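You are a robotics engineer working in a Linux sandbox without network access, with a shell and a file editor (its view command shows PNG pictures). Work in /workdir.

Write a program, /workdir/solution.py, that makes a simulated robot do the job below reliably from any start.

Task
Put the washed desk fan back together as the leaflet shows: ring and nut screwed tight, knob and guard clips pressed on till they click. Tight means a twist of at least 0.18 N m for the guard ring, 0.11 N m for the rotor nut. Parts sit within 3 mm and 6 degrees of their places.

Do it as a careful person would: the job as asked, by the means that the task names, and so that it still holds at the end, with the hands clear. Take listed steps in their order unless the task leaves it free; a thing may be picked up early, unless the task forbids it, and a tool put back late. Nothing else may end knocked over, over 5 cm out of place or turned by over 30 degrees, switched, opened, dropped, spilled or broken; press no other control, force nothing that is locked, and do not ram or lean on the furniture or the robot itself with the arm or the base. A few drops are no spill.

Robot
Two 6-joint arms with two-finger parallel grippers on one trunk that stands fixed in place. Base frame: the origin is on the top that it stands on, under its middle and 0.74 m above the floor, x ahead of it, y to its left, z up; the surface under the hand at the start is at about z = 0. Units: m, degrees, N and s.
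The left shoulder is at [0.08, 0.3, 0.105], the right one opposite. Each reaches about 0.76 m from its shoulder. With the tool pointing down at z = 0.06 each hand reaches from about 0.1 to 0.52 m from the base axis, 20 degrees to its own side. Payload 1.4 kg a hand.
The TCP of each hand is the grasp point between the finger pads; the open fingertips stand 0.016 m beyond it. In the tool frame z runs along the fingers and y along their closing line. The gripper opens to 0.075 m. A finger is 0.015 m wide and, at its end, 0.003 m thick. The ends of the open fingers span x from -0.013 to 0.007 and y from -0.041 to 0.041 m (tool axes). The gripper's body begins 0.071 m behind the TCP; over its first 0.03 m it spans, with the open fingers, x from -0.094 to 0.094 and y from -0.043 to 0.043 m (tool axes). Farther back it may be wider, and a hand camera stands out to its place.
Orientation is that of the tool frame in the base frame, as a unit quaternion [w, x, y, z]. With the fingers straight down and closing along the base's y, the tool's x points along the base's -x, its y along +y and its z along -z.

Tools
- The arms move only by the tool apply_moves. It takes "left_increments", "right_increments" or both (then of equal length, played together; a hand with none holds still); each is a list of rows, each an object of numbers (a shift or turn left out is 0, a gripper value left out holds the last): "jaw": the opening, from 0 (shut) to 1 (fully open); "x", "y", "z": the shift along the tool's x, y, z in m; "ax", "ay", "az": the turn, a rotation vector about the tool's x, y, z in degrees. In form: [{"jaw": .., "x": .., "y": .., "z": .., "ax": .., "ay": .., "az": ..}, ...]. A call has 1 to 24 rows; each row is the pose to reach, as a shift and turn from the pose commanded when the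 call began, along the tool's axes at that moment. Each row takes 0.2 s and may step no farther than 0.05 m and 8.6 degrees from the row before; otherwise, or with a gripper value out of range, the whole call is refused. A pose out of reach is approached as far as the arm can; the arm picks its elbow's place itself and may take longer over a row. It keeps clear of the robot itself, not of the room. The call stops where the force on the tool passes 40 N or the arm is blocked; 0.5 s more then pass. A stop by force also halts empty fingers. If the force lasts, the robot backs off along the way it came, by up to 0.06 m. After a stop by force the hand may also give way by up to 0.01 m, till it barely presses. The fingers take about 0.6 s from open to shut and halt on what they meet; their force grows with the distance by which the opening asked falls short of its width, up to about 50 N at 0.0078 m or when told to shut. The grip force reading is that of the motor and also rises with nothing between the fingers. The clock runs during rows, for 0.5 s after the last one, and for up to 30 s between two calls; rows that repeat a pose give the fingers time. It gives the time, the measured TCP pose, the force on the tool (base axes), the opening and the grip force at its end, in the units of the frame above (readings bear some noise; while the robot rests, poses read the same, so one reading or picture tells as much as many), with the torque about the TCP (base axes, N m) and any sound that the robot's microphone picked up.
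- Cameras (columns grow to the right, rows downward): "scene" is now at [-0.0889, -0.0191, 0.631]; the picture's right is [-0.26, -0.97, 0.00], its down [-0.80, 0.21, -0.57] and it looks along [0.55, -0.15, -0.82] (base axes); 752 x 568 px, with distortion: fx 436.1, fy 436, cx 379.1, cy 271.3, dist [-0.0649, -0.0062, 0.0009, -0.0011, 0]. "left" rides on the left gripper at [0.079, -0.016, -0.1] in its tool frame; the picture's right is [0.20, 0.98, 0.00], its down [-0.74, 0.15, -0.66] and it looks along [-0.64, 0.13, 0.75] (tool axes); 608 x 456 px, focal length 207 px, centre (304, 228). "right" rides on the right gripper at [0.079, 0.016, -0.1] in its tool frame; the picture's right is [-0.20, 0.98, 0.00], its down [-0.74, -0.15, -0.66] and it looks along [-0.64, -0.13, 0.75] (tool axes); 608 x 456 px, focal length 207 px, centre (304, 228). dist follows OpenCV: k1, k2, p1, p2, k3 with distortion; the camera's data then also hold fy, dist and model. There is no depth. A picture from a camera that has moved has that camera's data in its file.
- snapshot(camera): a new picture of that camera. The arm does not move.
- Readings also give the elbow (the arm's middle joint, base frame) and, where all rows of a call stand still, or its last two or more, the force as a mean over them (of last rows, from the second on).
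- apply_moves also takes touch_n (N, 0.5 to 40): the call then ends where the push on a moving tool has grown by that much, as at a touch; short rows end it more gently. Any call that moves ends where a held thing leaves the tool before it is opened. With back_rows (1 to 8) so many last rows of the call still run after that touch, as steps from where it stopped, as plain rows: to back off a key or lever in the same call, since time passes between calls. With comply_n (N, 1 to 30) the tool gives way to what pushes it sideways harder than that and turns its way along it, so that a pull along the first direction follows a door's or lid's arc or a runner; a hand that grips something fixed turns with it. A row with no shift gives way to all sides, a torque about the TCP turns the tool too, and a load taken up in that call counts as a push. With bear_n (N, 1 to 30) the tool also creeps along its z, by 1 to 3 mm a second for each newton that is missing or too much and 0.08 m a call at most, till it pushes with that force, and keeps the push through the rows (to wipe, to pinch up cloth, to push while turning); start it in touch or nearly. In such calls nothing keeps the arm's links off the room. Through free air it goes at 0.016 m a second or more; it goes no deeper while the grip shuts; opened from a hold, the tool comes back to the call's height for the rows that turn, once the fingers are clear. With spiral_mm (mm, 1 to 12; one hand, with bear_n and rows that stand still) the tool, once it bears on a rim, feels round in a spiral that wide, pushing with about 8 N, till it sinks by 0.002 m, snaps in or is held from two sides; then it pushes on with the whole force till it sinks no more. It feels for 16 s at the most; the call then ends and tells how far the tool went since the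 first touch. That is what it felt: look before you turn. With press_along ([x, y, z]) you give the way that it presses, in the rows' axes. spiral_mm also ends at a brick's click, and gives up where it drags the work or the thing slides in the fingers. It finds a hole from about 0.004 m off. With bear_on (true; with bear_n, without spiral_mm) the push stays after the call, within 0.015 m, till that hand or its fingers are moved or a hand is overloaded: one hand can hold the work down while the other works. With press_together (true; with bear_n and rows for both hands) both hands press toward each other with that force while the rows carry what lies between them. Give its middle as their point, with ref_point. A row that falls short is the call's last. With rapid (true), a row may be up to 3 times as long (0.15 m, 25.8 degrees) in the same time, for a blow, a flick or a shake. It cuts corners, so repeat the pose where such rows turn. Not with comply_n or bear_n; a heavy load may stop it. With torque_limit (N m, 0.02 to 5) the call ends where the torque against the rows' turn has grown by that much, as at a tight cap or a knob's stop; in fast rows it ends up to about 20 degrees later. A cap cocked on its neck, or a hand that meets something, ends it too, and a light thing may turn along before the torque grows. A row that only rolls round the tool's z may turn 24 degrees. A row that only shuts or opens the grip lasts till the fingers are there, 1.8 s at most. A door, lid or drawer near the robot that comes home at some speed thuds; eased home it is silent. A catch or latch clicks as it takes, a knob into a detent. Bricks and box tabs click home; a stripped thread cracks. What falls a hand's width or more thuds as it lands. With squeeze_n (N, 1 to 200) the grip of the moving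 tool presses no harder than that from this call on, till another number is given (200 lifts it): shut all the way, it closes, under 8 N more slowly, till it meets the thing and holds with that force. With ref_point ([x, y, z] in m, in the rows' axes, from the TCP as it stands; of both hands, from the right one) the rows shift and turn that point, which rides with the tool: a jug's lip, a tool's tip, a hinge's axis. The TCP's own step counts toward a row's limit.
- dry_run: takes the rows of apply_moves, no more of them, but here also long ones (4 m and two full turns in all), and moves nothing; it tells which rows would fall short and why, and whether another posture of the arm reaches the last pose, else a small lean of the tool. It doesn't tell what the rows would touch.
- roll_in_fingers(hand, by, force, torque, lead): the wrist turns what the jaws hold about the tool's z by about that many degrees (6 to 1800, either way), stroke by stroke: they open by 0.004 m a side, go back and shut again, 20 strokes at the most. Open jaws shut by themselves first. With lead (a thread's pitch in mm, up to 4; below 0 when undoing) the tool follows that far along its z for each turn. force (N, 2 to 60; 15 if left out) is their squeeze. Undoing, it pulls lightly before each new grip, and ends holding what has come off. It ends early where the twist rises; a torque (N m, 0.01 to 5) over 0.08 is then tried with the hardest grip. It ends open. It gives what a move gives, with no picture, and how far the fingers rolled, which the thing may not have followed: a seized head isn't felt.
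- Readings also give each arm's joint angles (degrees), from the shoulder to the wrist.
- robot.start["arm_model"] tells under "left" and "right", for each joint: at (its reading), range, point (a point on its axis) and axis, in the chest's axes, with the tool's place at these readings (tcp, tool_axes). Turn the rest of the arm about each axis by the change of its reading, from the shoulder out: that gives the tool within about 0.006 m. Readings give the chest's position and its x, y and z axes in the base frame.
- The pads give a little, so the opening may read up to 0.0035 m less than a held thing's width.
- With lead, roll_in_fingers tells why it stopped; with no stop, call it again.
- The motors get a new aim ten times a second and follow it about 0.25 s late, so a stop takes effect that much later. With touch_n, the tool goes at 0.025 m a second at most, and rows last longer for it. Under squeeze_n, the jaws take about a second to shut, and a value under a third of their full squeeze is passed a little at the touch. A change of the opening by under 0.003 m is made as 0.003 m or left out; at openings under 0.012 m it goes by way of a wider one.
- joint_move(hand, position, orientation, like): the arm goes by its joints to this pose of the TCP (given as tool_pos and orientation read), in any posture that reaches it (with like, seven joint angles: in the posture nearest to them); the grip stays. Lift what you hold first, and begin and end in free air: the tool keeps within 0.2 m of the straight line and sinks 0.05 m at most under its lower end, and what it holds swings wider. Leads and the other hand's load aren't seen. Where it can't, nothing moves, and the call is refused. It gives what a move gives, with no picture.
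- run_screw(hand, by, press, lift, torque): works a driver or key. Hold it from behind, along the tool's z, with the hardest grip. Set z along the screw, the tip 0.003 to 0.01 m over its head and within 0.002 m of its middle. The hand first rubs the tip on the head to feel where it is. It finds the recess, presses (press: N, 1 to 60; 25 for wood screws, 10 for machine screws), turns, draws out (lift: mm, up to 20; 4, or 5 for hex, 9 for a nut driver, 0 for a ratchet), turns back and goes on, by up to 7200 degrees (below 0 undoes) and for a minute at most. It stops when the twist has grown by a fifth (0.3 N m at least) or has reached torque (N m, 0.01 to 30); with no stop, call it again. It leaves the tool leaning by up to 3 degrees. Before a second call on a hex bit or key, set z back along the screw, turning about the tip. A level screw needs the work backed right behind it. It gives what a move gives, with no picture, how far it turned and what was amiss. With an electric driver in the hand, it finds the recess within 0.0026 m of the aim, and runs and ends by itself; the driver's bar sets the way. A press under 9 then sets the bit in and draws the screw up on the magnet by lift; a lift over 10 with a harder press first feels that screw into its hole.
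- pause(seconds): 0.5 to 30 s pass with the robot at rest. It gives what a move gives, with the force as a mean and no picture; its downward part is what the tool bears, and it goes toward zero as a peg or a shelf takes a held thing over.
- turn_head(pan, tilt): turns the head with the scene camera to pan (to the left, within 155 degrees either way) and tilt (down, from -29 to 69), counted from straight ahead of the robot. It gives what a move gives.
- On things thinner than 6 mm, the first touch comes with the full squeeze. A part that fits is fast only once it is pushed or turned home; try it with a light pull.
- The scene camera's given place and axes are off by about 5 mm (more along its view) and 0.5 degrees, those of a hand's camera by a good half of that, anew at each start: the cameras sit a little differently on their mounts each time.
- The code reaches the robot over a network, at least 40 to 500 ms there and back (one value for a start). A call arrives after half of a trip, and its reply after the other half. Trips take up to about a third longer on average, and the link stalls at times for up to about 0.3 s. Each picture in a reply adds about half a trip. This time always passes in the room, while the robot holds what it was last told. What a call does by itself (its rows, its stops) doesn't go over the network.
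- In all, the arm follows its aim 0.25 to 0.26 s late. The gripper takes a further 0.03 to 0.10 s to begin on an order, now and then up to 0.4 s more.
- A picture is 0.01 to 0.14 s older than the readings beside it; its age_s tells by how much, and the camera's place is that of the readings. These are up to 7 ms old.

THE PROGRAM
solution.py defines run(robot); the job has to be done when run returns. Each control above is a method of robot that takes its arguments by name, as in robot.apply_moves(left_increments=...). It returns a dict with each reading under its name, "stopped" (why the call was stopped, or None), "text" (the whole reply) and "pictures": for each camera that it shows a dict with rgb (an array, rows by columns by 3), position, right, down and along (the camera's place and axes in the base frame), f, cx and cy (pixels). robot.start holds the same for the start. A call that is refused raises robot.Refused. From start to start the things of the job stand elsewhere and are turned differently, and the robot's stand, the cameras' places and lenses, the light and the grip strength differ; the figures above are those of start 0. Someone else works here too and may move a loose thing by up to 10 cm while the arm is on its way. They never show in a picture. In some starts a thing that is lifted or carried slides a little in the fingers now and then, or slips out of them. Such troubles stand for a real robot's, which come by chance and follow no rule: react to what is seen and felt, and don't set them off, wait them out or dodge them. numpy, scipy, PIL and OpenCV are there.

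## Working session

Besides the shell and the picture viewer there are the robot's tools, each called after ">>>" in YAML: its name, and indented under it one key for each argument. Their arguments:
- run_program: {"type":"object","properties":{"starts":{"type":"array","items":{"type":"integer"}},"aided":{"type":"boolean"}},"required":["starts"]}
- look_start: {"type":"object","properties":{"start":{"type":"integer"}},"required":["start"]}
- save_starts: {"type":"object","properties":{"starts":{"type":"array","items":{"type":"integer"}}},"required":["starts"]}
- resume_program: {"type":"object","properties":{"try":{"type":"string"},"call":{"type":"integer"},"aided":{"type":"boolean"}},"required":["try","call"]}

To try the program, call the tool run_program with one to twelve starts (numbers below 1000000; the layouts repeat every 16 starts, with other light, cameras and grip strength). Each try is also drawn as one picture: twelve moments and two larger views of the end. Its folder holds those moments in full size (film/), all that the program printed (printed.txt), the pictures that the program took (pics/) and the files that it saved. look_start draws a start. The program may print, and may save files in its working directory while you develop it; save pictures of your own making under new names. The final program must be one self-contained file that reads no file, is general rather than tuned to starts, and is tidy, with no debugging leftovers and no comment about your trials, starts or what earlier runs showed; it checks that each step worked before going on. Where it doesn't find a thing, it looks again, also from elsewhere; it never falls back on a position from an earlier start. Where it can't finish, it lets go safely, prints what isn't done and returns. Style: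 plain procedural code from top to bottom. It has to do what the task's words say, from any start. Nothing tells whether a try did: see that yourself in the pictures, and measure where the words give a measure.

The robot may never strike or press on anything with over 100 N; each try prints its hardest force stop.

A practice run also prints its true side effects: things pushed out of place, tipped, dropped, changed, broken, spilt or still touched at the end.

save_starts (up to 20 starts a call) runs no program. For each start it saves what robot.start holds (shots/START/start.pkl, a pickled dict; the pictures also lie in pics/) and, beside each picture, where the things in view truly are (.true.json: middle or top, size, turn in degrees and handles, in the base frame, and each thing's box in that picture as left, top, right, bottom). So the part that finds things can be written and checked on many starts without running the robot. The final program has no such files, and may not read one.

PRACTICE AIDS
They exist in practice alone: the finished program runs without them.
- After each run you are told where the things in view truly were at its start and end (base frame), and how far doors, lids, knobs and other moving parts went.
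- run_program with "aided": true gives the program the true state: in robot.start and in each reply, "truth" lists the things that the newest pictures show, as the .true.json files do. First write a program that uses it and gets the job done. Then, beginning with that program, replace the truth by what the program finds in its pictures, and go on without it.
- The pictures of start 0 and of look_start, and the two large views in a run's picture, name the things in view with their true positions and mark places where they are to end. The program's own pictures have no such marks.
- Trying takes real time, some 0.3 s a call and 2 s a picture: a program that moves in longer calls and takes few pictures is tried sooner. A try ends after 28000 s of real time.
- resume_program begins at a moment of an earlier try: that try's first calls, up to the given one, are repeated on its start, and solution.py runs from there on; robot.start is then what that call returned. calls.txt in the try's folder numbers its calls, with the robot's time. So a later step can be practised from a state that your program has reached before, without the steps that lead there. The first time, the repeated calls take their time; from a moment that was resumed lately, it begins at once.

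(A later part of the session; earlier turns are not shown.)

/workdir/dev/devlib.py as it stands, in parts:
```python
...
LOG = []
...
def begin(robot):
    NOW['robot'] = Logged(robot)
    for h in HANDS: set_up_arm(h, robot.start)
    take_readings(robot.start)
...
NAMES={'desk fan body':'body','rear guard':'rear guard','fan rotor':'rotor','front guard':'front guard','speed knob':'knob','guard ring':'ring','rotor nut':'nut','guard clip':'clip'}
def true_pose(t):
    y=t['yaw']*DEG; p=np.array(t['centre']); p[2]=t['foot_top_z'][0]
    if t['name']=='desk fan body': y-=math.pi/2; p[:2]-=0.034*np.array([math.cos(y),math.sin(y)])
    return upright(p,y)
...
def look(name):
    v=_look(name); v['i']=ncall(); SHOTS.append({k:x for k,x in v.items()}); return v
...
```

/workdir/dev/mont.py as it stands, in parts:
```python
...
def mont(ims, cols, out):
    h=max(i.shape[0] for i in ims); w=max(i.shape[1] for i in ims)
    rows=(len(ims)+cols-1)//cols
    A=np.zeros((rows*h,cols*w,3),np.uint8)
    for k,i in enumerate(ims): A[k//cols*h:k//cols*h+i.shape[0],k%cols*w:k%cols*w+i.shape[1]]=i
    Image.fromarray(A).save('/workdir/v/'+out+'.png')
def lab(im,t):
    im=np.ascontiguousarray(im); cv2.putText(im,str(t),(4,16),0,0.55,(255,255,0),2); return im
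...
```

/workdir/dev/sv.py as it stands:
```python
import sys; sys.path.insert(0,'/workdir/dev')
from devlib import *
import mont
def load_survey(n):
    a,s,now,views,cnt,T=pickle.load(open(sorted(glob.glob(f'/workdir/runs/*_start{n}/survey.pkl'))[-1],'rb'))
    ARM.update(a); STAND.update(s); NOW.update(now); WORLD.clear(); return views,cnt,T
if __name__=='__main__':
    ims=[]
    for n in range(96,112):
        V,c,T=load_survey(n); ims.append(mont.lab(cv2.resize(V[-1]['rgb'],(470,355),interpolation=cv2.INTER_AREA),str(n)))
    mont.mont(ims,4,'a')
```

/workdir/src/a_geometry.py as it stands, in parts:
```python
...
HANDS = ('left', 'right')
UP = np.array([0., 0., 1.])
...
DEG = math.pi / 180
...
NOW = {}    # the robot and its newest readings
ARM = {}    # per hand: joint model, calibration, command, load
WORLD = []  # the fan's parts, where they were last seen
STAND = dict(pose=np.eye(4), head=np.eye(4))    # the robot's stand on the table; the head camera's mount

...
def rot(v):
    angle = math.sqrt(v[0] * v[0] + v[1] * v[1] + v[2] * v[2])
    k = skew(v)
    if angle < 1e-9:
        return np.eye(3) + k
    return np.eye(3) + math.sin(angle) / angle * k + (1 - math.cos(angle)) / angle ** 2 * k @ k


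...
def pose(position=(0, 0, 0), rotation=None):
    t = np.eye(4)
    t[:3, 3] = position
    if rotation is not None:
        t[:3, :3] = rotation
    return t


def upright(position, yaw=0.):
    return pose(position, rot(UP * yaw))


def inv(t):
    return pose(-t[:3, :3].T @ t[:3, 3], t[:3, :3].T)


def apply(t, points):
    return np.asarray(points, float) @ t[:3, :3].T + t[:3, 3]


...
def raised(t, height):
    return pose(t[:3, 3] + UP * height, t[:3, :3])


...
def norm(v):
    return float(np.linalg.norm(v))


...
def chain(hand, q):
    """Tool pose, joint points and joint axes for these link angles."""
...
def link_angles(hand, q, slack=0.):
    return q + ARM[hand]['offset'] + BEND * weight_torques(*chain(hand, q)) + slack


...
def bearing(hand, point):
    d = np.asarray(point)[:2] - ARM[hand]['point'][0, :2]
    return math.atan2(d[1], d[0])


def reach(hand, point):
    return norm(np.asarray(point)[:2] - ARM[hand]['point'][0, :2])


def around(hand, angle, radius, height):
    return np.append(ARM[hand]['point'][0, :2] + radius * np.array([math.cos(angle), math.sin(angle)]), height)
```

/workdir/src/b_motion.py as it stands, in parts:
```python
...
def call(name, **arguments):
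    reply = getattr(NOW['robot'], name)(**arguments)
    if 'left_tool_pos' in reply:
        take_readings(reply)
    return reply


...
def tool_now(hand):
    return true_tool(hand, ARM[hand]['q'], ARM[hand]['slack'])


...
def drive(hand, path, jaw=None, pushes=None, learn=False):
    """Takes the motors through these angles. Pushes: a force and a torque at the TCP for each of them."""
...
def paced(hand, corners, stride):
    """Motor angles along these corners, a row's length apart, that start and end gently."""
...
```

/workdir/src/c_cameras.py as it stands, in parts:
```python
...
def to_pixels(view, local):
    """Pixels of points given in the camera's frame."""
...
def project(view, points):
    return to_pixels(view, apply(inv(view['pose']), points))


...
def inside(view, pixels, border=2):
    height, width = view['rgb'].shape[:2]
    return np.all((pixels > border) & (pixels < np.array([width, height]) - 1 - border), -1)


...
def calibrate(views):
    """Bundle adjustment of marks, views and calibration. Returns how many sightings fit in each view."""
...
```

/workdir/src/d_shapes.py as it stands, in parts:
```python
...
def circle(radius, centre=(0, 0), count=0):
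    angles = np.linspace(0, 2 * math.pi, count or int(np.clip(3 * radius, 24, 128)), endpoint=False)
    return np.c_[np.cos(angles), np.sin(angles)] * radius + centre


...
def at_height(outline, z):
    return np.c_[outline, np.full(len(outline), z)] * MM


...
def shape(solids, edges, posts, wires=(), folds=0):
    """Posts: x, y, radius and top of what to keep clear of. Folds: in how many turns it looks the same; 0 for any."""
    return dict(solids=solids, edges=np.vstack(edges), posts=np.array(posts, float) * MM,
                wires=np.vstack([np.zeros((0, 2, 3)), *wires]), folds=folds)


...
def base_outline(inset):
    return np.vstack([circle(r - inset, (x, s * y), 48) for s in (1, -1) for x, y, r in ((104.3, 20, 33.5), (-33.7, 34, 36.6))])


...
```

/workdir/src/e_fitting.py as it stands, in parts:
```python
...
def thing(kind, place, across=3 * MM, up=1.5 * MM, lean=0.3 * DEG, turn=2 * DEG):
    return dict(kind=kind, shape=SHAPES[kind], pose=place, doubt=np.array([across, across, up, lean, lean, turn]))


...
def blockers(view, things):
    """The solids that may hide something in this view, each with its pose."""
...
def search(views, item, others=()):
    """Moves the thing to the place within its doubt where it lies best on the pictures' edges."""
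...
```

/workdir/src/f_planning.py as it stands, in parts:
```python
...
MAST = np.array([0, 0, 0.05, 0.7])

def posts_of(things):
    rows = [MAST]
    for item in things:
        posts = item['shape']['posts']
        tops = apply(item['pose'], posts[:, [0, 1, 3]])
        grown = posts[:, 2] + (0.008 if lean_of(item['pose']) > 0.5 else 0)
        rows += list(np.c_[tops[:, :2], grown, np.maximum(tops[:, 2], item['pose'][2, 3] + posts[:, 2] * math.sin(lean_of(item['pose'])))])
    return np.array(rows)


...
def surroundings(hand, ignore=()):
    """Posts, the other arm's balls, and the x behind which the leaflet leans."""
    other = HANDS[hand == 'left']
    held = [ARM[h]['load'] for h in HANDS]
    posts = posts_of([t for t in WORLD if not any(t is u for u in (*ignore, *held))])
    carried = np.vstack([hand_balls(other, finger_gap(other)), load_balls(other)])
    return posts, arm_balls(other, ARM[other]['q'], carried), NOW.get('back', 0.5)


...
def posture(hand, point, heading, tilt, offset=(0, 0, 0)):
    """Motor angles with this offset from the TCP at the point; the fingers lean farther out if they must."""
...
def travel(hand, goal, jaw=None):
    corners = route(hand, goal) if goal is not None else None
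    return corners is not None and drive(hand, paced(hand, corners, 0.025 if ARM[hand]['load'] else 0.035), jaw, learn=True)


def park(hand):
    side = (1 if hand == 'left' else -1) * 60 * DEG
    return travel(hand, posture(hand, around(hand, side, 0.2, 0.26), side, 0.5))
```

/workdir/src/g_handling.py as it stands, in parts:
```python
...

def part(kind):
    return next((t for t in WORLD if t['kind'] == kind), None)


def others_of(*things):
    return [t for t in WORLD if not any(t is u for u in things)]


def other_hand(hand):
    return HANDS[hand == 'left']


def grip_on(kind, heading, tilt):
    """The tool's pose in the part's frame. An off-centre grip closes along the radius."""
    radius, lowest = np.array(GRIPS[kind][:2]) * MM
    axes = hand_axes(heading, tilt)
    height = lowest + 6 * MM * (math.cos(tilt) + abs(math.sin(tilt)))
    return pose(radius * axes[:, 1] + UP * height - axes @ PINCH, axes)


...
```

```bash
cd /workdir; cp -r src src_old; git init -q . 2>/dev/null; rm src/h_survey.py src/g_handling.py
cat > src/g_survey.py <<'E'


# ------------------------------------------------------------------ survey
# A part is found where dots inside it show its colours and dots round it show table or tray.

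TRAY_FLOOR = 0.005
TONES = dict(wood=(0, 0), tray=(-0.23, 0.35), green=(-0.39, 0.17), orange=(0.24, -0.15), cream=(-0.125, 0.19),
             cloth=(0, 0.6))    # log red and log blue over green, beyond those of the table's wood
CELL = 0.003
GRID = np.stack(np.meshgrid(np.arange(0.08, 0.62, CELL), np.arange(-0.78, 0.78, CELL), [0.], indexing='ij'), -1)[:, :, 0]
TABLE = GRID.reshape(-1, 3)
BALL = np.array([(x, y, z) for x in (-1, 0, 1) for y in (-1, 0, 1) for z in (-1, 0, 1) if x or y or z], float)
BALL /= np.linalg.norm(BALL, axis=1)[:, None]


def dots(radius, z, count=8, angles=None):
    angles = np.arange(count) * 360 / count if angles is None else np.add.outer([0, 90, 180, 270], angles).ravel()
    return at_height(np.c_[np.cos(angles * DEG), np.sin(angles * DEG)] * radius, z)


def base_dots(inset, z):
    outline = base_outline(inset)
    corner = outline[(outline @ circle(1, count=12).T).argmax(0)]
    return at_height(np.vstack([corner, (corner + np.roll(corner, 1, 0)) / 2]), z)


LOOKS = {
    'body': [('green', dots(28, 18)), ('green', base_dots(8, 18)), ('green', dots(30, 100)), ('floor', base_dots(-14, 10))],
    'front guard': [('green', dots(16, 46)), ('cream', dots(88, 4, 20)), ('cream', dots(107, 3, angles=[43, 47])),
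                    ('floor', dots(102, 3, angles=[0, 25, 65]))],
    'rear guard': [('cream', dots(88, 45, 16)), ('cream', np.vstack([dots(22, 3, 4), dots(31, 3, angles=[45])])),
                   ('cream', dots(101, 46, angles=[43, 47])),
                   ('floor', np.vstack([dots(102, 45, angles=[0, 25, 65]), dots(7, 2, 4)]))],
    'rotor': [('green', dots(12, 28)), ('green', np.vstack([dots(60, 8, angles=[-10, 10, 30]), dots(35, 10, angles=[5])])),
              ('floor', np.vstack([dots(64, 8, angles=[55]), dots(90, 8, 12)]))],
    'ring': [('orange', dots(17.5, 9, 10)), ('floor', dots(32, 6, 12))],
    'nut': [('orange', np.vstack([dots(10, 12), dots(3, 12, 3)])), ('floor', dots(26, 10, 12))],
    'knob': [('cream', np.vstack([dots(8.5, 14), dots(3, 14, 3)])), ('floor', dots(23, 8, 12))],
    'clip': [('green', dots(4, 9, 6)), ('floor', dots(16, 7, 10))]}


def read_map(view, image, points):
    """The image's values where these points of the room are seen; nought where they are not."""
    local = apply(inv(view['pose']), np.reshape(points, (-1, 3)))
    pixels = to_pixels(view, local)
    seen = inside(view, pixels) & (local[:, 2] > 0.03)
    columns, rows = np.round(pixels * seen[:, None]).astype(int).T
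    return (image[rows, columns].T * seen).T.reshape(np.shape(points)[:-1] + image.shape[2:])


def blank_out(view, hulls):
    """Makes the view's colour maps silent on what the hulls of these sets of points cover."""
    covered = np.zeros(view['rgb'].shape[:2], np.uint8)
    for points in hulls:
        local = apply(inv(view['pose']), points)
        if local[:, 2].max() > 0.02:
            pixels = np.clip(to_pixels(view, np.maximum(local, [-9, -9, 0.02])), -9000, 9000)
            cv2.fillConvexPoly(covered, cv2.convexHull(np.int32(pixels)), 1)
    covered = cv2.dilate(covered, np.ones((3, 3))) > 0
    for image in view['maps'].values():
        image[covered] = 0


def arm_hulls(view):
    hulls = [apply(place, s['points']) for place, s in blockers(view, [])]
    for hand, (q, _, _) in view['arms'].items():
        tool, points, _ = chain(hand, link_angles(hand, q))
        joints = [points[0] * [1, 1, 0], *points[1:4], points[5], *apply(tool, [(-0.044, 0, -0.115), (0.07, 0, -0.11)])]
        if hand != view['name']:
            hulls += [np.vstack([a + 0.045 * BALL, b + 0.045 * BALL]) for a, b in zip(joints, joints[1:])]
    return hulls


def map_colours(view):
    """Notes in the view how much each pixel looks like each of the tones."""
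    log = np.log(cv2.GaussianBlur(view['rgb'].astype(np.float32), (0, 0), 0.7) + 6)
    tone = np.stack([log[..., 0] - log[..., 1], log[..., 2] - log[..., 1], log[..., 1]], -1)
    table = read_map(view, tone, TABLE[::23])
    table = table[(table[:, 0] > 0.08) & (table[:, 1] < -0.2)]
    tone -= np.median(table, 0) if len(table) > 30 else np.array([0.19, -0.3, 5.], np.float32)
    near = np.stack([-((tone[..., :2] - np.float32(t)) ** 2).sum(2) / (2 * 0.06 ** 2) for t in TONES.values()])
    near = np.exp(near - near.max(0))
    maps = view['maps'] = dict(zip(TONES, near / near.sum(0)))
    maps['cream'] *= np.clip((tone[..., 2] + 0.1) / 0.2, 0, 1)
    maps['floor'] = maps['wood'] + maps['tray']
    blank_out(view, arm_hulls(view))


def claim(views, item):
    form = item['shape']
    hulls = [s['points'] for s in form['solids']]
    if len(form['wires']):
        hulls.append(np.vstack([form['edges'][:, 0], form['wires'][:, 0]]))
    for view in views:
        blank_out(view, [apply(item['pose'], points) for points in hulls])


def likeness(views, groups, places, yaw=0.):
    """How well the dots agree with the views, for a part at each of these places: from -1 to 1."""
    total, weight = 0., 0.3
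    for view in views:
        maps, votes = view['maps'], []
        for colour, points in groups:
            against = maps[groups[0][0] if colour == 'floor' else 'floor']
            votes.append(read_map(view, maps[colour] - against, places[:, None] + points @ rot(UP * yaw).T))
        heard = np.min([np.abs(v).mean(1) for v in votes], 0)
        total, weight = total + heard * np.mean([v.mean(1) for v in votes], 0), weight + heard
    return total / weight


def spot_part(views, kind, avoid=()):
    """The likeliest pose of a part of this kind on the table, away from some places, and how likely it is."""
    groups, folds = LOOKS[kind], SHAPES[kind]['folds']
    places = TABLE + UP * (0. if kind == 'body' else 0.003)
    shows = sum(read_map(v, cv2.blur(v['maps'][groups[0][0]], (3, 3)), places + groups[0][1][0]) for v in views)
    for place in avoid:
        shows *= np.linalg.norm(places[:, :2] - place[:2], axis=1) > 0.02
    places = places[shows > 0.15]
    if not len(places):
        return np.eye(4), 0.
    if folds:
        places = places[np.argsort(-likeness(views, groups[:2], places))[:1500 if kind == 'body' else 400]]
    yaws = np.arange(0, 360 / folds, 6 if folds == 4 else 10) * DEG if folds else [0.]
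    merits = np.array([likeness(views, groups, places, yaw) for yaw in yaws])
    turn, best = np.unravel_index(merits.argmax(), merits.shape)
    return upright(places[best] * [1, 1, 0], yaws[turn]), float(merits.max())


def map_floor(views):
    """Notes for each cell of the table how deep it lies within bare wood, a tray or cloth."""
    votes = np.stack([sum(read_map(v, v['maps'][tone], GRID + UP * 0.004) for v in views) for tone in ('wood', 'tray', 'cloth')])
    votes = ndimage.uniform_filter(votes, (1, 5, 5))
    nearest = ndimage.distance_transform_edt(votes.max(0) < 0.4, return_distances=False, return_indices=True)
    label = votes.argmax(0)[tuple(nearest)]
    for k, tone in ((1, 'tray'), (2, 'cloth')):
        area = ndimage.binary_fill_holes(ndimage.binary_opening(label == k, iterations=4))
        FLOOR[tone] = CELL * ndimage.distance_transform_edt(area)
    FLOOR['wood'] = CELL * ndimage.distance_transform_edt(FLOOR['tray'] + FLOOR['cloth'] == 0)
    depth, cells = FLOOR['cloth'][::8, ::8], GRID[::8, ::8]
    FLOOR['heaps'] = np.c_[cells[depth > 0.01][:, :2], np.full((depth > 0.01).sum(), 0.015), np.minimum(0.14, 2 * depth[depth > 0.01])]


def depth_in(tone, points):
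    cells = np.round((np.asarray(points)[..., :2] - GRID[0, 0, :2]) / CELL).astype(int)
    cells = np.clip(cells, 0, np.array(GRID.shape[:2]) - 1)
    return FLOOR[tone][cells[..., 0], cells[..., 1]]


def floor_height(point):
    return TRAY_FLOOR if depth_in('tray', point) > 0 else 0.


def find_parts(views):
    """Finds the fan and the loose parts in these views, and maps the floor round them."""
    for view in views:
        map_colours(view)
    fan, found = part('body'), []
    for kind in LOOKS:
        for _ in range(missing(kind) if kind != 'body' else 1):
            place, merit = spot_part(views, kind, [p for k, p in NOW['mistaken'] if k == kind])
            if kind == 'body' and fan is not None and not fan.get('lost'):
                found.append(fan)
            elif merit > 0.25:
                found.append(dict(thing(kind, place), merit=merit))
            else:
                break
            claim(views, found[-1])
    map_floor(views)
    for item in found:
        if item['kind'] != 'body':
            item['pose'][2, 3] = floor_height(item['pose'][:3, 3])
    WORLD[:] = found
    NOW['back'] = max([0.5] + [p[0] + p[2] + 0.015 for p in posts_of(found)])
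E
python - <<'E'
import re
p='/workdir/src/a_geometry.py'; s=open(p).read()
s=s.replace("""WORLD = []  # the fan's parts, where they were last seen
""","""WORLD = []  # the fan's body and its loose parts, where they were last seen
FITTED = []  # the parts that are on the body
FLOOR = dict(heaps=np.zeros((0, 4)))    # maps of the table top
""")
open(p,'w').write(s)
p='/workdir/src/f_planning.py'; s=open(p).read()
s=s.replace("""def posts_of(things):
    rows = [MAST]""","""def part(kind):
    return next((t for t in WORLD if t['kind'] == kind), None)


def others_of(*things):
    return [t for t in WORLD if not any(t is u for u in things)]


def missing(kind):
    \"\"\"How many parts of this kind are still to go on the body.\"\"\"
    return (4 if kind == 'clip' else 1) - sum(t['kind'] == kind for t in FITTED)


def other_hand(hand):
    return HANDS[hand == 'left']


def posts_of(things):
    rows = [MAST]""")
open(p,'w').write(s)
E
cat > dev/t_sv.py <<'E'
import sys; sys.path.insert(0,'dev')
from sv import *
ims=[]
for n in (map(int,sys.argv[1:]) if sys.argv[1:] else range(96,112)):
    V,c,T=load_survey(n); t0=time.time(); NOW['mistaken']=[]
    views=[V[k] for k in (0,4,7,8,12,15,18)]
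    find_parts(views); out=[]
    for it in WORLD:
        kind=it['kind']; m=it['merit']
        tt=[true_pose(t) for t in T if NAMES.get(t['name'])==kind]
        if tt:
            tp=min(tt,key=lambda p:norm(p[:2,3]-it['pose'][:2,3])); d=norm(tp[:2,3]-it['pose'][:2,3])*1e3; f=SHAPES[kind]['folds']
            if d>9 or m<0.45 or abs(tp[2,3]-it['pose'][2,3])>0.0035: out.append('%s %.2f %.0f%s %s'%(kind[:5],m,d,'' if abs(tp[2,3]-it['pose'][2,3])<0.0035 else '!z',it['pose'][:2,3]))
        else: out.append('%s %.2f ?'%(kind[:5],m))
    print(n,'%.0fs'%(time.time()-t0),len(WORLD),' | '.join(out))
    im=np.zeros((*GRID.shape[:2],3),np.uint8); im[FLOOR['wood']>0]=(200,160,110); im[FLOOR['tray']>0]=(80,100,120); im[FLOOR['cloth']>0]=(130,70,160)
    for p in posts_of(WORLD): cv2.circle(im,tuple(np.int32((p[:2]-GRID[0,0,:2])/CELL)[::-1].tolist()),int(p[2]/CELL),(0,255,0),1)
    ims.append(mont.lab(cv2.resize(im[::-1,::-1],None,fx=0.8,fy=0.8,interpolation=cv2.INTER_AREA),n))
mont.mont(ims,3,'a')
E
python dev/t_sv.py
```

```text
96 4s 11 rear  0.45 484!z [ 0.55 -0.24]
97 4s 11 clip 0.67 14 [ 0.27 -0.55]
98 4s 11 rotor 0.70 9 [ 0.3  -0.38]
99 4s 11 
100 4s 11 rear  0.46 504!z [0.59 0.1 ] | clip 0.68 13 [0.24 0.56]
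101 4s 11 ring 0.86 2!z [0.48 0.34]
102 4s 11 rear  0.46 534!z [ 0.59 -0.21] | clip 0.63 10 [ 0.28 -0.56]
103 4s 11 front 0.42 6 [ 0.44 -0.23] | rear  0.68 9 [0.44 0.52]
104 4s 11 body 0.70 10 [ 0.39 -0.07] | front 0.54 11 [ 0.39 -0.49] | rear  0.44 434!z [ 0.58 -0.11] | rotor 0.65 9 [ 0.25 -0.33] | clip 0.71 9 [ 0.22 -0.6 ] | clip 0.69 10 [ 0.26 -0.56]
105 4s 11 clip 0.74 9 [ 0.3  -0.49]
106 4s 11 
107 4s 11 rear  0.47 404!z [ 0.58 -0.08] | clip 0.80 11 [ 0.31 -0.54]
108 4s 11 body 0.64 10 [ 0.45 -0.06] | rear  0.46 296!z [0.58 0.08] | rotor 0.74 11 [ 0.29 -0.28]
109 4s 11 
110 4s 11 front 0.35 506!z [0.6  0.25] | rear  0.31 1 [0.49 0.55] | knob 0.45 338!z [0.57 0.36]
111 4s 11 
```

View /workdir/v/a.png

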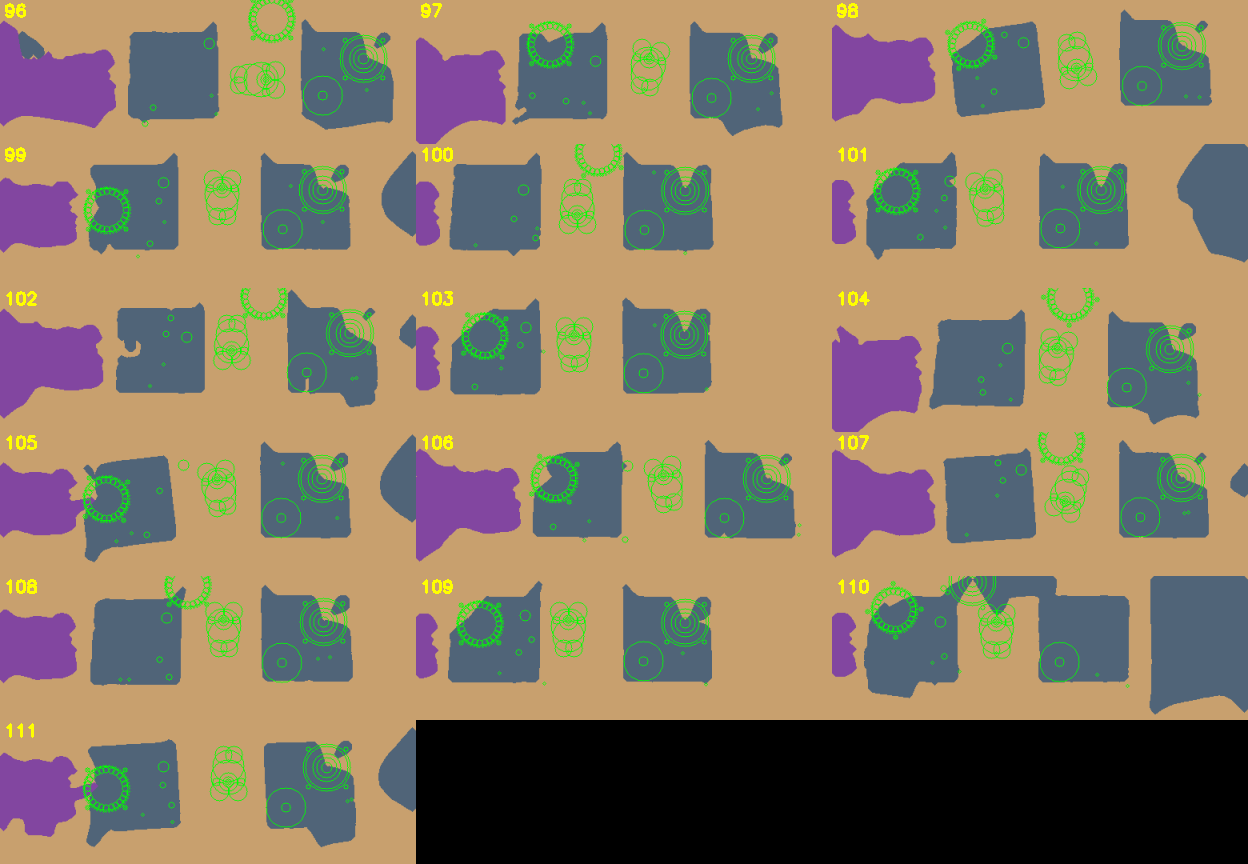

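```bash
cd /workdir; python - <<'E'
p='/workdir/src/g_survey.py'; s=open(p).read()
s=s.replace("""    maps['cream'] *= np.clip((tone[..., 2] + 0.1) / 0.2, 0, 1)
""","""    bright = np.clip((tone[..., 2] + 0.1) / 0.2, 0, 1)
    maps['cream'], maps['tray'] = (maps['cream'] + maps['tray']) * bright, maps['tray'] * (1 - bright)
""")
s=s.replace("""    places = places[shows > 0.15]
""","""    places = places[(shows > 0.15) & (places[:, 0] < (0.52 if folds else 0.57))]
""")
a=s.index("    for k, tone in ((1, 'tray'), (2, 'cloth')):"); b=s.index("def depth_in")
s=s[:a]+'''    cloth, trays = ndimage.binary_opening(label == 2, iterations=4), np.zeros(label.shape, np.uint8)
    patches, count = ndimage.label(ndimage.binary_opening(label == 1, np.ones((25, 25))))
    for k in range(1, count + 1):
        box = cv2.minAreaRect(np.int32(np.argwhere(patches == k)[:, ::-1]))
        cv2.fillConvexPoly(trays, np.int32(np.round(cv2.boxPoints(box))), 1)
    for tone, area in (('tray', trays > 0), ('cloth', cloth), ('wood', ~cloth & (trays == 0))):
        FLOOR[tone] = CELL * ndimage.distance_transform_edt(area)
    cells = GRID[::8, ::8][FLOOR['cloth'][::8, ::8] > 0.015]
    FLOOR['heaps'] = np.c_[cells[:, :2], np.full(len(cells), 0.015), np.minimum(0.14, 2 * depth_in('cloth', cells))]


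'''+s[b:]
s+='''

def look_round(thorough):
    """Views of the whole table from the free hands and the head."""
    views = []
    for hand, side in zip(HANDS, (1, -1)):
        for angle in np.radians((-40, -15, 20, 50, 80) if thorough else (-15, 35)) * side:
            if travel(hand, posture(hand, around(hand, angle, 0.2, 0.24), angle, 0.2)):
                views.append(look(hand))
        park(hand)
    for pan in (35, -35, 0) if thorough else (0,):
        call('turn_head', pan=pan, tilt=58)
        views.append(look('scene'))
    return views


def survey(thorough=False):
    views = look_round(thorough)
    find_parts(views)
    if not thorough and len(WORLD) + len(FITTED) < 11:
        return survey(True)
    return views
'''
open(p,'w').write(s)
E
cat > src/j_main.py <<'E'


# ---------------------------------------------------------------- start-up

CALIBRATION = [    # bearing inward, radius, height, heading off the bearing, tilt
    (0, .28, .27, 0, 30), (0, .42, .26, 35, 35), (-10, .33, .32, 45, 50), (20, .45, .30, 0, 55),
    (20, .30, .25, -45, 35), (40, .42, .27, -40, 40), (40, .27, .31, -10, 45), (10, .25, .26, 25, 25)]


def swing_to(hand, q):
    drive(hand, paced(hand, [ARM[hand]['q'], q], 0.035), learn=True)


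def calibrate_robot():
    """Shows each hand's camera the room from many postures, high above the parts."""
    for hand in HANDS:
        here = tool_now(hand)[:3, 3]
        side = bearing(hand, here)
        swing_to(hand, posture(hand, around(hand, side, min(reach(hand, here), 0.42), 0.25), side, 0.3))
    views = []
    for extra in (0, 7):
        for hand, inward in zip(HANDS, (-DEG, DEG)):
            for angle, radius, height, heading, tilt in CALIBRATION:
                place = around(hand, inward * (angle - extra), radius, height)
                swing_to(hand, posture(hand, place, inward * (angle + heading - extra), (tilt + extra) * DEG))
                views.append(look(hand))
            swing_to(hand, parked(hand))
        for pan in (35, -35, 0):
            call('turn_head', pan=pan + extra, tilt=58)
            views.append(look('scene'))
        fitting = calibrate(views)
        if all(sum(n > 30 for v, n in zip(views, fitting) if v['name'] == hand) >= 6 for hand in HANDS):
            break
    return [v for v, n in zip(views, fitting) if n > 40]


def level_stand(views):
    """Sets the robot's frame level with the table, by the large parts that stand on it."""
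    pairs = []
    for item in filter(None, map(part, ('body', 'rear guard', 'front guard'))):
        centre = raised(item['pose'], 0.03)[:3, 3]
        seeing = [v for v in views if inside(v, project(v, centre), 30) and apply(inv(v['pose']), centre)[2] > 0.05]
        seeing = sorted(seeing, key=lambda v: norm(centre - v['pose'][:3, 3]) / v['f'][0])[:6]
        seen = thing(item['kind'], item['pose'], 6 * MM, 5 * MM, 1.5 * DEG, 4 * DEG)
        fit(seeing, [search(seeing[:3], seen)], sways=[(0.2 * MM, 0.03 * DEG)] * len(seeing))
        if seen['fits'] > 0.3:
            pairs.append((item, seen['pose']))
    if pairs:
        STAND['pose'] = pose((0, 0, 0), rot(np.cross(np.median([t[:3, 2] for _, t in pairs], 0), UP)))
        STAND['pose'][2, 3] = np.median([item['pose'][2, 3] - (STAND['pose'] @ t)[2, 3] for item, t in pairs])
    for view in views:
        view['pose'] = STAND['pose'] @ view['pose']
    return pairs
E
python - <<'E'
p='/workdir/src/f_planning.py'; s=open(p).read()
a=s.index("def park(hand):")
s=s[:a]+'''def parked(hand):
    side = (1 if hand == 'left' else -1) * 65 * DEG
    return posture(hand, around(hand, side, 0.2, 0.26), side, 0.5)


def park(hand):
    return norm(parked(hand) - ARM[hand]['q']) < 4 * DEG or travel(hand, parked(hand))
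'''
s=s.replace("""    posts = posts_of([t for t in WORLD if not any(t is u for u in (*ignore, *held))])
""","""    posts = np.vstack([posts_of(others_of(*ignore, *held)), FLOOR['heaps']])
""")
open(p,'w').write(s)
E
cat > solution.py <<'E'
import sys
sys.path.insert(0, '/workdir/dev')
from devlib import *
def run(robot):
    begin(robot); NOW['mistaken']=[]
    cal=calibrate_robot(); views=look_round(True)
    T=[]
    for x in LOG:
        for t in x[1].get('truth', []):
            if not any(u['name']==t['name'] and norm(np.array(u['centre'])-t['centre'])<0.03 for u in T): T.append(t)
    strip=lambda V:[{k:x for k,x in v.items() if k not in('marks','looks','matches')} for v in V]
    close=[]
    for t in T:
        if t.get('tilt',0)>30 and t['name'] in NAMES:
            c=np.array(t['centre']); h='left' if c[1]>0 else 'right'
            for yaw in (-0.8,0,0.8):
                for d in (0.085,0.05):
                    if travel(h,posture(h,c,bearing(h,c)+yaw,0.25,(0.005,0,d))): close.append(look(h))
            park(h)
    pickle.dump((ARM,STAND,{k:v for k,v in NOW.items() if k!='robot'},strip(views),strip(cal),T),open('survey.pkl','wb'))
    if close: pickle.dump(strip(close),open('close.pkl','wb'))
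E
python dev/t_sv.py
```

```text
96 4s 11 
97 4s 11 clip 0.67 14 [ 0.27 -0.55]
98 4s 11 rotor 0.70 9 [ 0.3  -0.38]
99 4s 11 
100 4s 11 clip 0.68 13 [0.24 0.56]
101 4s 11 
102 4s 11 clip 0.63 10 [ 0.28 -0.56]
103 4s 11 front 0.44 6 [ 0.44 -0.23] | rear  0.69 9 [0.44 0.52]
104 4s 11 body 0.70 10 [ 0.39 -0.07] | front 0.56 11 [ 0.39 -0.49] | rotor 0.65 9 [ 0.25 -0.33] | clip 0.71 9 [ 0.22 -0.6 ] | clip 0.69 10 [ 0.26 -0.56]
105 4s 11 clip 0.74 9 [ 0.3  -0.49]
106 4s 11 
107 4s 11 clip 0.80 11 [ 0.31 -0.54]
108 4s 11 body 0.64 10 [ 0.45 -0.06] | rotor 0.74 11 [ 0.29 -0.28]
109 4s 11 
110 5s 11 
111 4s 11 
```

>>> run_program:
  starts: [112,113,114,115,116,122,126,127]
  aided: true

```text
start 112: the program ran to its end; ended at 123 s after 70 calls; force stops 0; side effects: none; picture: runs/032_start112/film.png
truly, at the start (base frame, m): desk fan body middle [0.319, -0.182, 0.084], turned 177.0 degrees; rear guard middle [0.379, 0.214, 0.036], turned -5.0 degrees; fan rotor middle [0.254, -0.429, 0.02], turned -55.0 degrees; front guard middle [0.397, -0.582, 0.029], turned -90.0 degrees; speed knob middle [0.16, 0.234, 0.008], turned -177.0 degrees; guard ring middle [0.454, -0.006, 0.011], turned 166.0 degrees; rotor nut middle [0.217, 0.205, 0.015], turned 7.0 degrees; guard clip middle [0.19, -0.029, 0.013], turned -86.0 degrees; guard clip middle [0.263, -0.015, 0.013], turned 134.0 degrees; guard clip middle [0.434, -0.431, 0.013], turned 179.0 degrees; guard clip middle [0.284, -0.596, 0.013], turned 58.0 degrees; daisy t-shirt middle [0.282, 0.437, 0.044], its own corners (two of the hem, then the upper outer ends) [[0.29, 0.343, 0.003], [0.264, 0.447, 0.002], [0.411, 0.356, 0.012], [0.223, 0.368, 0.001]], the middle of its top edge [0.314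, 0.547, 0.005], 12% lying open; right fan tray middle [0.335, -0.515, 0.006], turned -90.0 degrees; left fan tray middle [0.335, 0.125, 0.006], turned -90.0 degrees
truly, at the end (base frame, m): desk fan body middle [0.319, -0.182, 0.084], turned 177.0 degrees; rear guard middle [0.379, 0.214, 0.036], turned -5.0 degrees; fan rotor middle [0.254, -0.429, 0.02], turned -55.0 degrees; front guard middle [0.397, -0.582, 0.029], turned -90.0 degrees; speed knob middle [0.16, 0.234, 0.008], turned -177.0 degrees; guard ring middle [0.454, -0.006, 0.011], turned 166.0 degrees; rotor nut middle [0.217, 0.205, 0.015], turned 7.0 degrees; guard clip middle [0.19, -0.029, 0.013], turned -86.0 degrees; guard clip middle [0.263, -0.015, 0.013], turned 134.0 degrees; guard clip middle [0.434, -0.431, 0.013], turned 179.0 degrees; guard clip middle [0.284, -0.596, 0.013], turned 58.0 degrees; daisy t-shirt middle [0.282, 0.437, 0.044], its own corners (two of the hem, then the upper outer ends) [[0.29, 0.343, 0.003], [0.264, 0.447, 0.002], [0.411, 0.356, 0.012], [0.223, 0.368, 0.001]], the middle of its top edge [0.314, 0.547, 0.005], 12% lying open; right fan tray middle [0.335, -0.515, 0.006], turned -90.0 degrees

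start 113: the program ran to its end; ended at 126 s after 70 calls; force stops 0; side effects: none; picture: runs/032_start113/film.png
truly, at the start (base frame, m): desk fan body middle [0.367, -0.091, 0.084], turned -105.0 degrees; rear guard middle [0.453, 0.274, 0.037], turned 89.0 degrees; fan rotor middle [0.254, -0.329, 0.02], turned -55.0 degrees; front guard middle [0.397, -0.482, 0.029], turned -90.0 degrees; speed knob middle [0.264, 0.343, 0.013], turned -144.0 degrees; guard ring middle [0.391, 0.104, 0.011], turned -122.0 degrees; rotor nut middle [0.243, 0.212, 0.015], turned 129.0 degrees; guard clip middle [0.197, 0.124, 0.013], turned 125.0 degrees; guard clip middle [0.235, 0.146, 0.013], turned 52.0 degrees; guard clip middle [0.27, -0.569, 0.013], turned 18.0 degrees; guard clip middle [0.211, -0.498, 0.013], turned 91.0 degrees; left fan tray middle [0.335, 0.225, 0.006], turned -90.0 degrees; right fan tray middle [0.335, -0.415, 0.006], turned -90.0 degrees; daisy t-shirt middle [0.282, 0.537, 0.044], its own corners (two of the hem, then the upper outer ends) [[0.29, 0.443, 0.003], [0.264, 0.547, 0.002], [0.411, 0.456, 0.012], [0.223, 0.468, 0.001]], the middle of its top edge [0.314, 0.647, 0.005], 12% lying open; desk fan leaflet middle [0.597, -0.095, 0.133], turned -90.0 degrees
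truly, at the end (base frame, m): desk fan body middle [0.367, -0.091, 0.084], turned -105.0 degrees; rear guard middle [0.453, 0.274, 0.037], turned 89.0 degrees; fan rotor middle [0.254, -0.329, 0.02], turned -55.0 degrees; front guard middle [0.397, -0.482, 0.029], turned -90.0 degrees; speed knob middle [0.264, 0.343, 0.013], turned -144.0 degrees; guard ring middle [0.391, 0.104, 0.011], turned -122.0 degrees; rotor nut middle [0.243, 0.212, 0.015], turned 129.0 degrees; guard clip middle [0.197, 0.124, 0.013], turned 125.0 degrees; guard clip middle [0.235, 0.146, 0.013], turned 52.0 degrees; guard clip middle [0.27, -0.569, 0.013], turned 18.0 degrees; guard clip middle [0.211, -0.498, 0.013], turned 91.0 degrees; daisy t-shirt middle [0.282, 0.537, 0.044], its own corners (two of the hem, then the upper outer ends) [[0.29, 0.443, 0.003], [0.264, 0.547, 0.002], [0.411, 0.456, 0.012], [0.223, 0.468, 0.001]], the middle of its top edge [0.314, 0.647, 0.005], 12% lying open; right fan tray middle [0.335, -0.415, 0.006], turned -90.0 degrees; left fan tray middle [0.335, 0.225, 0.006], turned -90.0 degrees

start 114: the program ran to its end; ended at 112 s after 70 calls; force stops 0; side effects: none; picture: runs/032_start114/film.png
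truly, at the start (base frame, m): desk fan body middle [0.399, -0.131, 0.084], turned 100.0 degrees; rear guard middle [0.457, 0.259, 0.036], turned -164.0 degrees; fan rotor middle [0.304, -0.379, 0.02], turned -55.0 degrees; front guard middle [0.447, -0.532, 0.029], turned -90.0 degrees; speed knob middle [0.492, 0.132, 0.013], turned 99.0 degrees; guard ring middle [0.462, 0.061, 0.011], turned -84.0 degrees; rotor nut middle [0.279, 0.17, 0.015], turned 98.0 degrees; guard clip middle [0.223, 0.213, 0.013], turned -129.0 degrees; guard clip middle [0.33, 0.235, 0.013], turned -33.0 degrees; guard clip middle [0.259, -0.545, 0.013], turned -134.0 degrees; guard clip middle [0.26, -0.6, 0.013], turned 126.0 degrees; left fan tray middle [0.36, 0.16, 0.006], turned -84.0 degrees; right fan tray middle [0.385, -0.465, 0.006], turned -90.0 degrees; daisy t-shirt middle [0.332, 0.487, 0.044], its own corners (two of the hem, then the upper outer ends) [[0.34, 0.393, 0.003], [0.314, 0.497, 0.002], [0.461, 0.406, 0.012], [0.273, 0.418, 0.001]], the middle of its top edge [0.364, 0.597, 0.005], 12% lying open; desk fan leaflet middle [0.647, -0.145, 0.133], turned -90.0 degrees
truly, at the end (base frame, m): desk fan body middle [0.399, -0.131, 0.084], turned 100.0 degrees; rear guard middle [0.457, 0.259, 0.036], turned -164.0 degrees; fan rotor middle [0.304, -0.379, 0.02], turned -55.0 degrees; front guard middle [0.447, -0.532, 0.029], turned -90.0 degrees; speed knob middle [0.492, 0.132, 0.013], turned 99.0 degrees; guard ring middle [0.462, 0.061, 0.011], turned -84.0 degrees; rotor nut middle [0.279, 0.17, 0.015], turned 98.0 degrees; guard clip middle [0.223, 0.213, 0.013], turned -129.0 degrees; guard clip middle [0.33, 0.235, 0.013], turned -33.0 degrees; guard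 clip middle [0.259, -0.545, 0.013], turned -134.0 degrees; guard clip middle [0.26, -0.6, 0.013], turned 126.0 degrees; daisy t-shirt middle [0.332, 0.487, 0.044], its own corners (two of the hem, then the upper outer ends) [[0.34, 0.393, 0.003], [0.314, 0.497, 0.002], [0.461, 0.406, 0.012], [0.273, 0.418, 0.001]], the middle of its top edge [0.364, 0.597, 0.005], 12% lying open; right fan tray middle [0.385, -0.465, 0.006], turned -90.0 degrees

start 115: the program ran to its end; ended at 129 s after 79 calls; force stops 0; side effects: none; picture: runs/032_start115/film.png
truly, at the start (base frame, m): desk fan body middle [0.422, -0.052, 0.084], turned -90.0 degrees; rear guard middle [0.376, 0.378, 0.036], turned -179.0 degrees; fan rotor middle [0.304, -0.279, 0.02], turned -55.0 degrees; front guard middle [0.447, -0.432, 0.029], turned -90.0 degrees; speed knob middle [0.245, 0.217, 0.013], turned -8.0 degrees; guard ring middle [0.475, 0.165, 0.011], turned -90.0 degrees; rotor nut middle [0.407, 0.185, 0.015], turned -52.0 degrees; guard clip middle [0.202, 0.264, 0.007], turned 85.0 degrees; guard clip middle [0.329, 0.165, 0.013], turned 155.0 degrees; guard clip middle [0.464, -0.311, 0.013], turned 121.0 degrees; guard clip middle [0.327, -0.431, 0.013], turned -129.0 degrees; left fan tray middle [0.385, 0.275, 0.006], turned -90.0 degrees; right fan tray middle [0.385, -0.365, 0.006], turned -90.0 degrees; daisy t-shirt middle [0.332, 0.587, 0.044], its own corners (two of the hem, then the upper outer ends) [[0.34, 0.493, 0.003], [0.314, 0.597, 0.002], [0.461, 0.506, 0.012], [0.273, 0.518, 0.001]], the middle of its top edge [0.364, 0.697, 0.005], 12% lying open; desk fan leaflet middle [0.647, -0.045, 0.133], turned -90.0 degrees
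truly, at the end (base frame, m): desk fan body middle [0.422, -0.052, 0.084], turned -90.0 degrees; rear guard middle [0.376, 0.378, 0.036], turned -179.0 degrees; fan rotor middle [0.304, -0.279, 0.02], turned -55.0 degrees; front guard middle [0.447, -0.432, 0.029], turned -90.0 degrees; speed knob middle [0.245, 0.217, 0.013], turned -8.0 degrees; guard ring middle [0.475, 0.165, 0.011], turned -90.0 degrees; rotor nut middle [0.407, 0.185, 0.015], turned -52.0 degrees; guard clip middle [0.202, 0.264, 0.007], turned 85.0 degrees; guard clip middle [0.329, 0.165, 0.013], turned 155.0 degrees; guard clip middle [0.464, -0.311, 0.013], turned 121.0 degrees; guard clip middle [0.327, -0.431, 0.013], turned -129.0 degrees; daisy t-shirt middle [0.332, 0.587, 0.044], its own corners (two of the hem, then the upper outer ends) [[0.34, 0.493, 0.003], [0.314, 0.597, 0.002], [0.461, 0.506, 0.012], [0.273, 0.518, 0.001]], the middle of its top edge [0.364, 0.697, 0.005], 12% lying open; right fan tray middle [0.385, -0.365, 0.006], turned -90.0 degrees; left fan tray middle [0.385, 0.275, 0.006], turned -90.0 degrees

start 116: the program ran to its end; ended at 122 s after 69 calls; force stops 0; side effects: none; picture: runs/032_start116/film.png
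truly, at the start (base frame, m): desk fan body middle [0.391, 0.175, 0.084], turned 87.0 degrees; rear guard middle [0.42, 0.571, 0.036], turned 18.0 degrees; fan rotor middle [0.304, -0.079, 0.02], turned -55.0 degrees; front guard middle [0.447, -0.232, 0.029], turned -90.0 degrees; speed knob middle [0.27, 0.328, 0.013], turned 0.0 degrees; guard ring middle [0.451, 0.375, 0.011], turned -16.0 degrees; rotor nut middle [0.344, 0.414, 0.015], turned -117.0 degrees; guard clip middle [0.245, 0.544, 0.013], turned -123.0 degrees; guard clip middle [0.304, 0.321, 0.013], turned 86.0 degrees; guard clip middle [0.211, -0.231, 0.008], turned -179.0 degrees; guard clip middle [0.517, -0.113, 0.013], turned 96.0 degrees; right fan tray middle [0.385, -0.165, 0.006], turned -90.0 degrees; left fan tray middle [0.385, 0.475, 0.006], turned -90.0 degrees; desk fan leaflet middle [0.647, 0.155, 0.133], turned -90.0 degrees
truly, at the end (base frame, m): desk fan body middle [0.391, 0.175, 0.084], turned 87.0 degrees; rear guard middle [0.42, 0.571, 0.036], turned 18.0 degrees; fan rotor middle [0.304, -0.079, 0.02], turned -55.0 degrees; front guard middle [0.447, -0.232, 0.029], turned -90.0 degrees; speed knob middle [0.27, 0.328, 0.013], turned 0.0 degrees; guard ring middle [0.451, 0.375, 0.011], turned -16.0 degrees; rotor nut middle [0.344, 0.414, 0.015], turned -117.0 degrees; guard clip middle [0.245, 0.544, 0.013], turned -123.0 degrees; guard clip middle [0.304, 0.321, 0.013], turned 86.0 degrees; guard clip middle [0.211, -0.231, 0.008], turned -179.0 degrees; guard clip middle [0.517, -0.113, 0.013], turned 96.0 degrees; left fan tray middle [0.385, 0.475, 0.006], turned -90.0 degrees; daisy t-shirt middle [0.332, 0.787, 0.044], its own corners (two of the hem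, then the upper outer ends) [[0.34, 0.693, 0.003], [0.314, 0.797, 0.002], [0.461, 0.706, 0.012], [0.273, 0.718, 0.001]], the middle of its top edge [0.364, 0.897, 0.005], 12% lying open; right fan tray middle [0.385, -0.165, 0.006], turned -90.0 degrees

start 122: the program ran to its end; ended at 158 s after 96 calls; force stops 0; side effects: none; picture: runs/032_start122/film.png
truly, at the start (base frame, m): desk fan body middle [0.423, -0.152, 0.084], turned -82.0 degrees; rear guard middle [0.441, 0.268, 0.036], turned -99.0 degrees; fan rotor middle [0.304, -0.379, 0.02], turned -55.0 degrees; front guard middle [0.447, -0.532, 0.029], turned -90.0 degrees; speed knob middle [0.217, -0.002, 0.008], turned 21.0 degrees; guard ring middle [0.498, -0.014, 0.006], turned 117.0 degrees; rotor nut middle [0.261, 0.268, 0.015], turned -10.0 degrees; guard clip middle [0.213, 0.151, 0.008], turned -59.0 degrees; guard clip middle [0.287, 0.133, 0.013], turned -9.0 degrees; guard clip middle [0.239, -0.654, 0.007], turned -174.0 degrees; guard clip middle [0.276, -0.658, 0.007], turned -1.0 degrees; left fan tray middle [0.385, 0.175, 0.006], turned -90.0 degrees; right fan tray middle [0.385, -0.465, 0.006], turned -90.0 degrees; daisy t-shirt middle [0.332, 0.487, 0.044], its own corners (two of the hem, then the upper outer ends) [[0.34, 0.393, 0.003], [0.314, 0.497, 0.002], [0.461, 0.406, 0.012], [0.273, 0.418, 0.001]], the middle of its top edge [0.364, 0.597, 0.005], 12% lying open; desk fan leaflet middle [0.647, -0.145, 0.133], turned -90.0 degrees
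truly, at the end (base frame, m): desk fan body middle [0.423, -0.152, 0.084], turned -82.0 degrees; rear guard middle [0.441, 0.268, 0.036], turned -99.0 degrees; fan rotor middle [0.304, -0.379, 0.02], turned -55.0 degrees; front guard middle [0.447, -0.532, 0.029], turned -90.0 degrees; speed knob middle [0.217, -0.002, 0.008], turned 21.0 degrees; guard ring middle [0.498, -0.014, 0.006], turned 117.0 degrees; rotor nut middle [0.261, 0.268, 0.015], turned -10.0 degrees; guard clip middle [0.213, 0.151, 0.008], turned -59.0 degrees; guard clip middle [0.287, 0.133, 0.013], turned -9.0 degrees; guard clip middle [0.239, -0.654, 0.007], turned -174.0 degrees; guard clip middle [0.276, -0.658, 0.007], turned -1.0 degrees; daisy t-shirt middle [0.332, 0.487, 0.044], its own corners (two of the hem, then the upper outer ends) [[0.34, 0.393, 0.003], [0.314, 0.497, 0.002], [0.461, 0.406, 0.012], [0.273, 0.418, 0.001]], the middle of its top edge [0.364, 0.597, 0.005], 12% lying open; right fan tray middle [0.385, -0.465, 0.006], turned -90.0 degrees

start 126: the program ran to its end; ended at 112 s after 69 calls; force stops 0; side effects: none; picture: runs/032_start126/film.png
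truly, at the start (base frame, m): desk fan body middle [0.415, 0.162, 0.084], turned -93.0 degrees; rear guard middle [0.492, 0.547, 0.036], turned -37.0 degrees; fan rotor middle [0.304, -0.079, 0.02], turned -55.0 degrees; front guard middle [0.447, -0.232, 0.029], turned -90.0 degrees; guard ring middle [0.451, 0.372, 0.011], turned 85.0 degrees; rotor nut middle [0.321, 0.36, 0.015], turned -23.0 degrees; guard clip middle [0.263, 0.297, 0.008], turned 14.0 degrees; guard clip middle [0.296, 0.401, 0.013], turned 89.0 degrees; guard clip middle [0.211, -0.334, 0.008], turned -108.0 degrees; guard clip middle [0.254, -0.215, 0.013], turned -64.0 degrees; right fan tray middle [0.385, -0.165, 0.006], turned -90.0 degrees; left fan tray middle [0.385, 0.475, 0.006], turned -90.0 degrees; desk fan leaflet middle [0.647, 0.155, 0.133], turned -90.0 degrees
truly, at the end (base frame, m): desk fan body middle [0.415, 0.162, 0.084], turned -93.0 degrees; rear guard middle [0.492, 0.547, 0.036], turned -37.0 degrees; fan rotor middle [0.304, -0.079, 0.02], turned -55.0 degrees; front guard middle [0.447, -0.232, 0.029], turned -90.0 degrees; guard ring middle [0.451, 0.372, 0.011], turned 85.0 degrees; rotor nut middle [0.321, 0.36, 0.015], turned -23.0 degrees; guard clip middle [0.263, 0.297, 0.008], turned 14.0 degrees; guard clip middle [0.296, 0.401, 0.013], turned 89.0 degrees; guard clip middle [0.211, -0.334, 0.008], turned -108.0 degrees; guard clip middle [0.254, -0.215, 0.013], turned -64.0 degrees; left fan tray middle [0.385, 0.475, 0.006], turned -90.0 degrees; daisy t-shirt middle [0.332, 0.787, 0.044], its own corners (two of the hem, then the upper outer ends) [[0.34, 0.693, 0.003], [0.314, 0.797, 0.002], [0.461, 0.706, 0.012], [0.273, 0.718, 0.001]],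 the middle of its top edge [0.364, 0.897, 0.005], 12% lying open; right fan tray middle [0.385, -0.165, 0.006], turned -90.0 degrees

start 127: the program ran to its end; ended at 126 s after 70 calls; force stops 0; side effects: none; picture: runs/032_start127/film.png
truly, at the start (base frame, m): desk fan body middle [0.422, -0.08, 0.084], turned 95.0 degrees; rear guard middle [0.365, 0.378, 0.036], turned 2.0 degrees; fan rotor middle [0.292, -0.298, 0.02], turned -53.0 degrees; front guard middle [0.44, -0.446, 0.029], turned -88.0 degrees; speed knob middle [0.376, 0.168, 0.013], turned -88.0 degrees; guard ring middle [0.442, 0.164, 0.011], turned -74.0 degrees; rotor nut middle [0.301, 0.137, 0.015], turned -35.0 degrees; guard clip middle [0.24, 0.128, 0.013], turned 4.0 degrees; guard clip middle [0.269, 0.245, 0.013], turned -86.0 degrees; guard clip middle [0.317, -0.532, 0.013], turned -37.0 degrees; left fan tray middle [0.368, 0.272, 0.006], turned -87.0 degrees; right fan tray middle [0.376, -0.381, 0.006], turned -88.0 degrees; daisy t-shirt middle [0.332, 0.587, 0.044], its own corners (two of the hem, then the upper outer ends) [[0.34, 0.493, 0.003], [0.314, 0.597, 0.002], [0.461, 0.506, 0.012], [0.273, 0.518, 0.001]], the middle of its top edge [0.364, 0.697, 0.005], 12% lying open; desk fan leaflet middle [0.647, -0.045, 0.133], turned -90.0 degrees
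truly, at the end (base frame, m): desk fan body middle [0.422, -0.08, 0.084], turned 95.0 degrees; rear guard middle [0.365, 0.378, 0.036], turned 2.0 degrees; fan rotor middle [0.292, -0.298, 0.02], turned -53.0 degrees; front guard middle [0.44, -0.446, 0.029], turned -88.0 degrees; speed knob middle [0.376, 0.168, 0.013], turned -88.0 degrees; guard ring middle [0.442, 0.164, 0.011], turned -74.0 degrees; rotor nut middle [0.301, 0.137, 0.015], turned -35.0 degrees; guard clip middle [0.24, 0.128, 0.013], turned 4.0 degrees; guard clip middle [0.269, 0.245, 0.013], turned -86.0 degrees; guard clip middle [0.229, -0.466, 0.013], turned -118.0 degrees; guard clip middle [0.317, -0.532, 0.013], turned -37.0 degrees; daisy t-shirt middle [0.332, 0.587, 0.044], its own corners (two of the hem, then the upper outer ends) [[0.34, 0.493, 0.003], [0.314, 0.597, 0.002], [0.461, 0.506, 0.012], [0.273, 0.518, 0.001]], the middle of its top edge [0.364, 0.697, 0.005], 12% lying open; right fan tray middle [0.376, -0.381, 0.006], turned -88.0 degrees; left fan tray middle [0.368, 0.272, 0.006], turned -87.0 degrees
```

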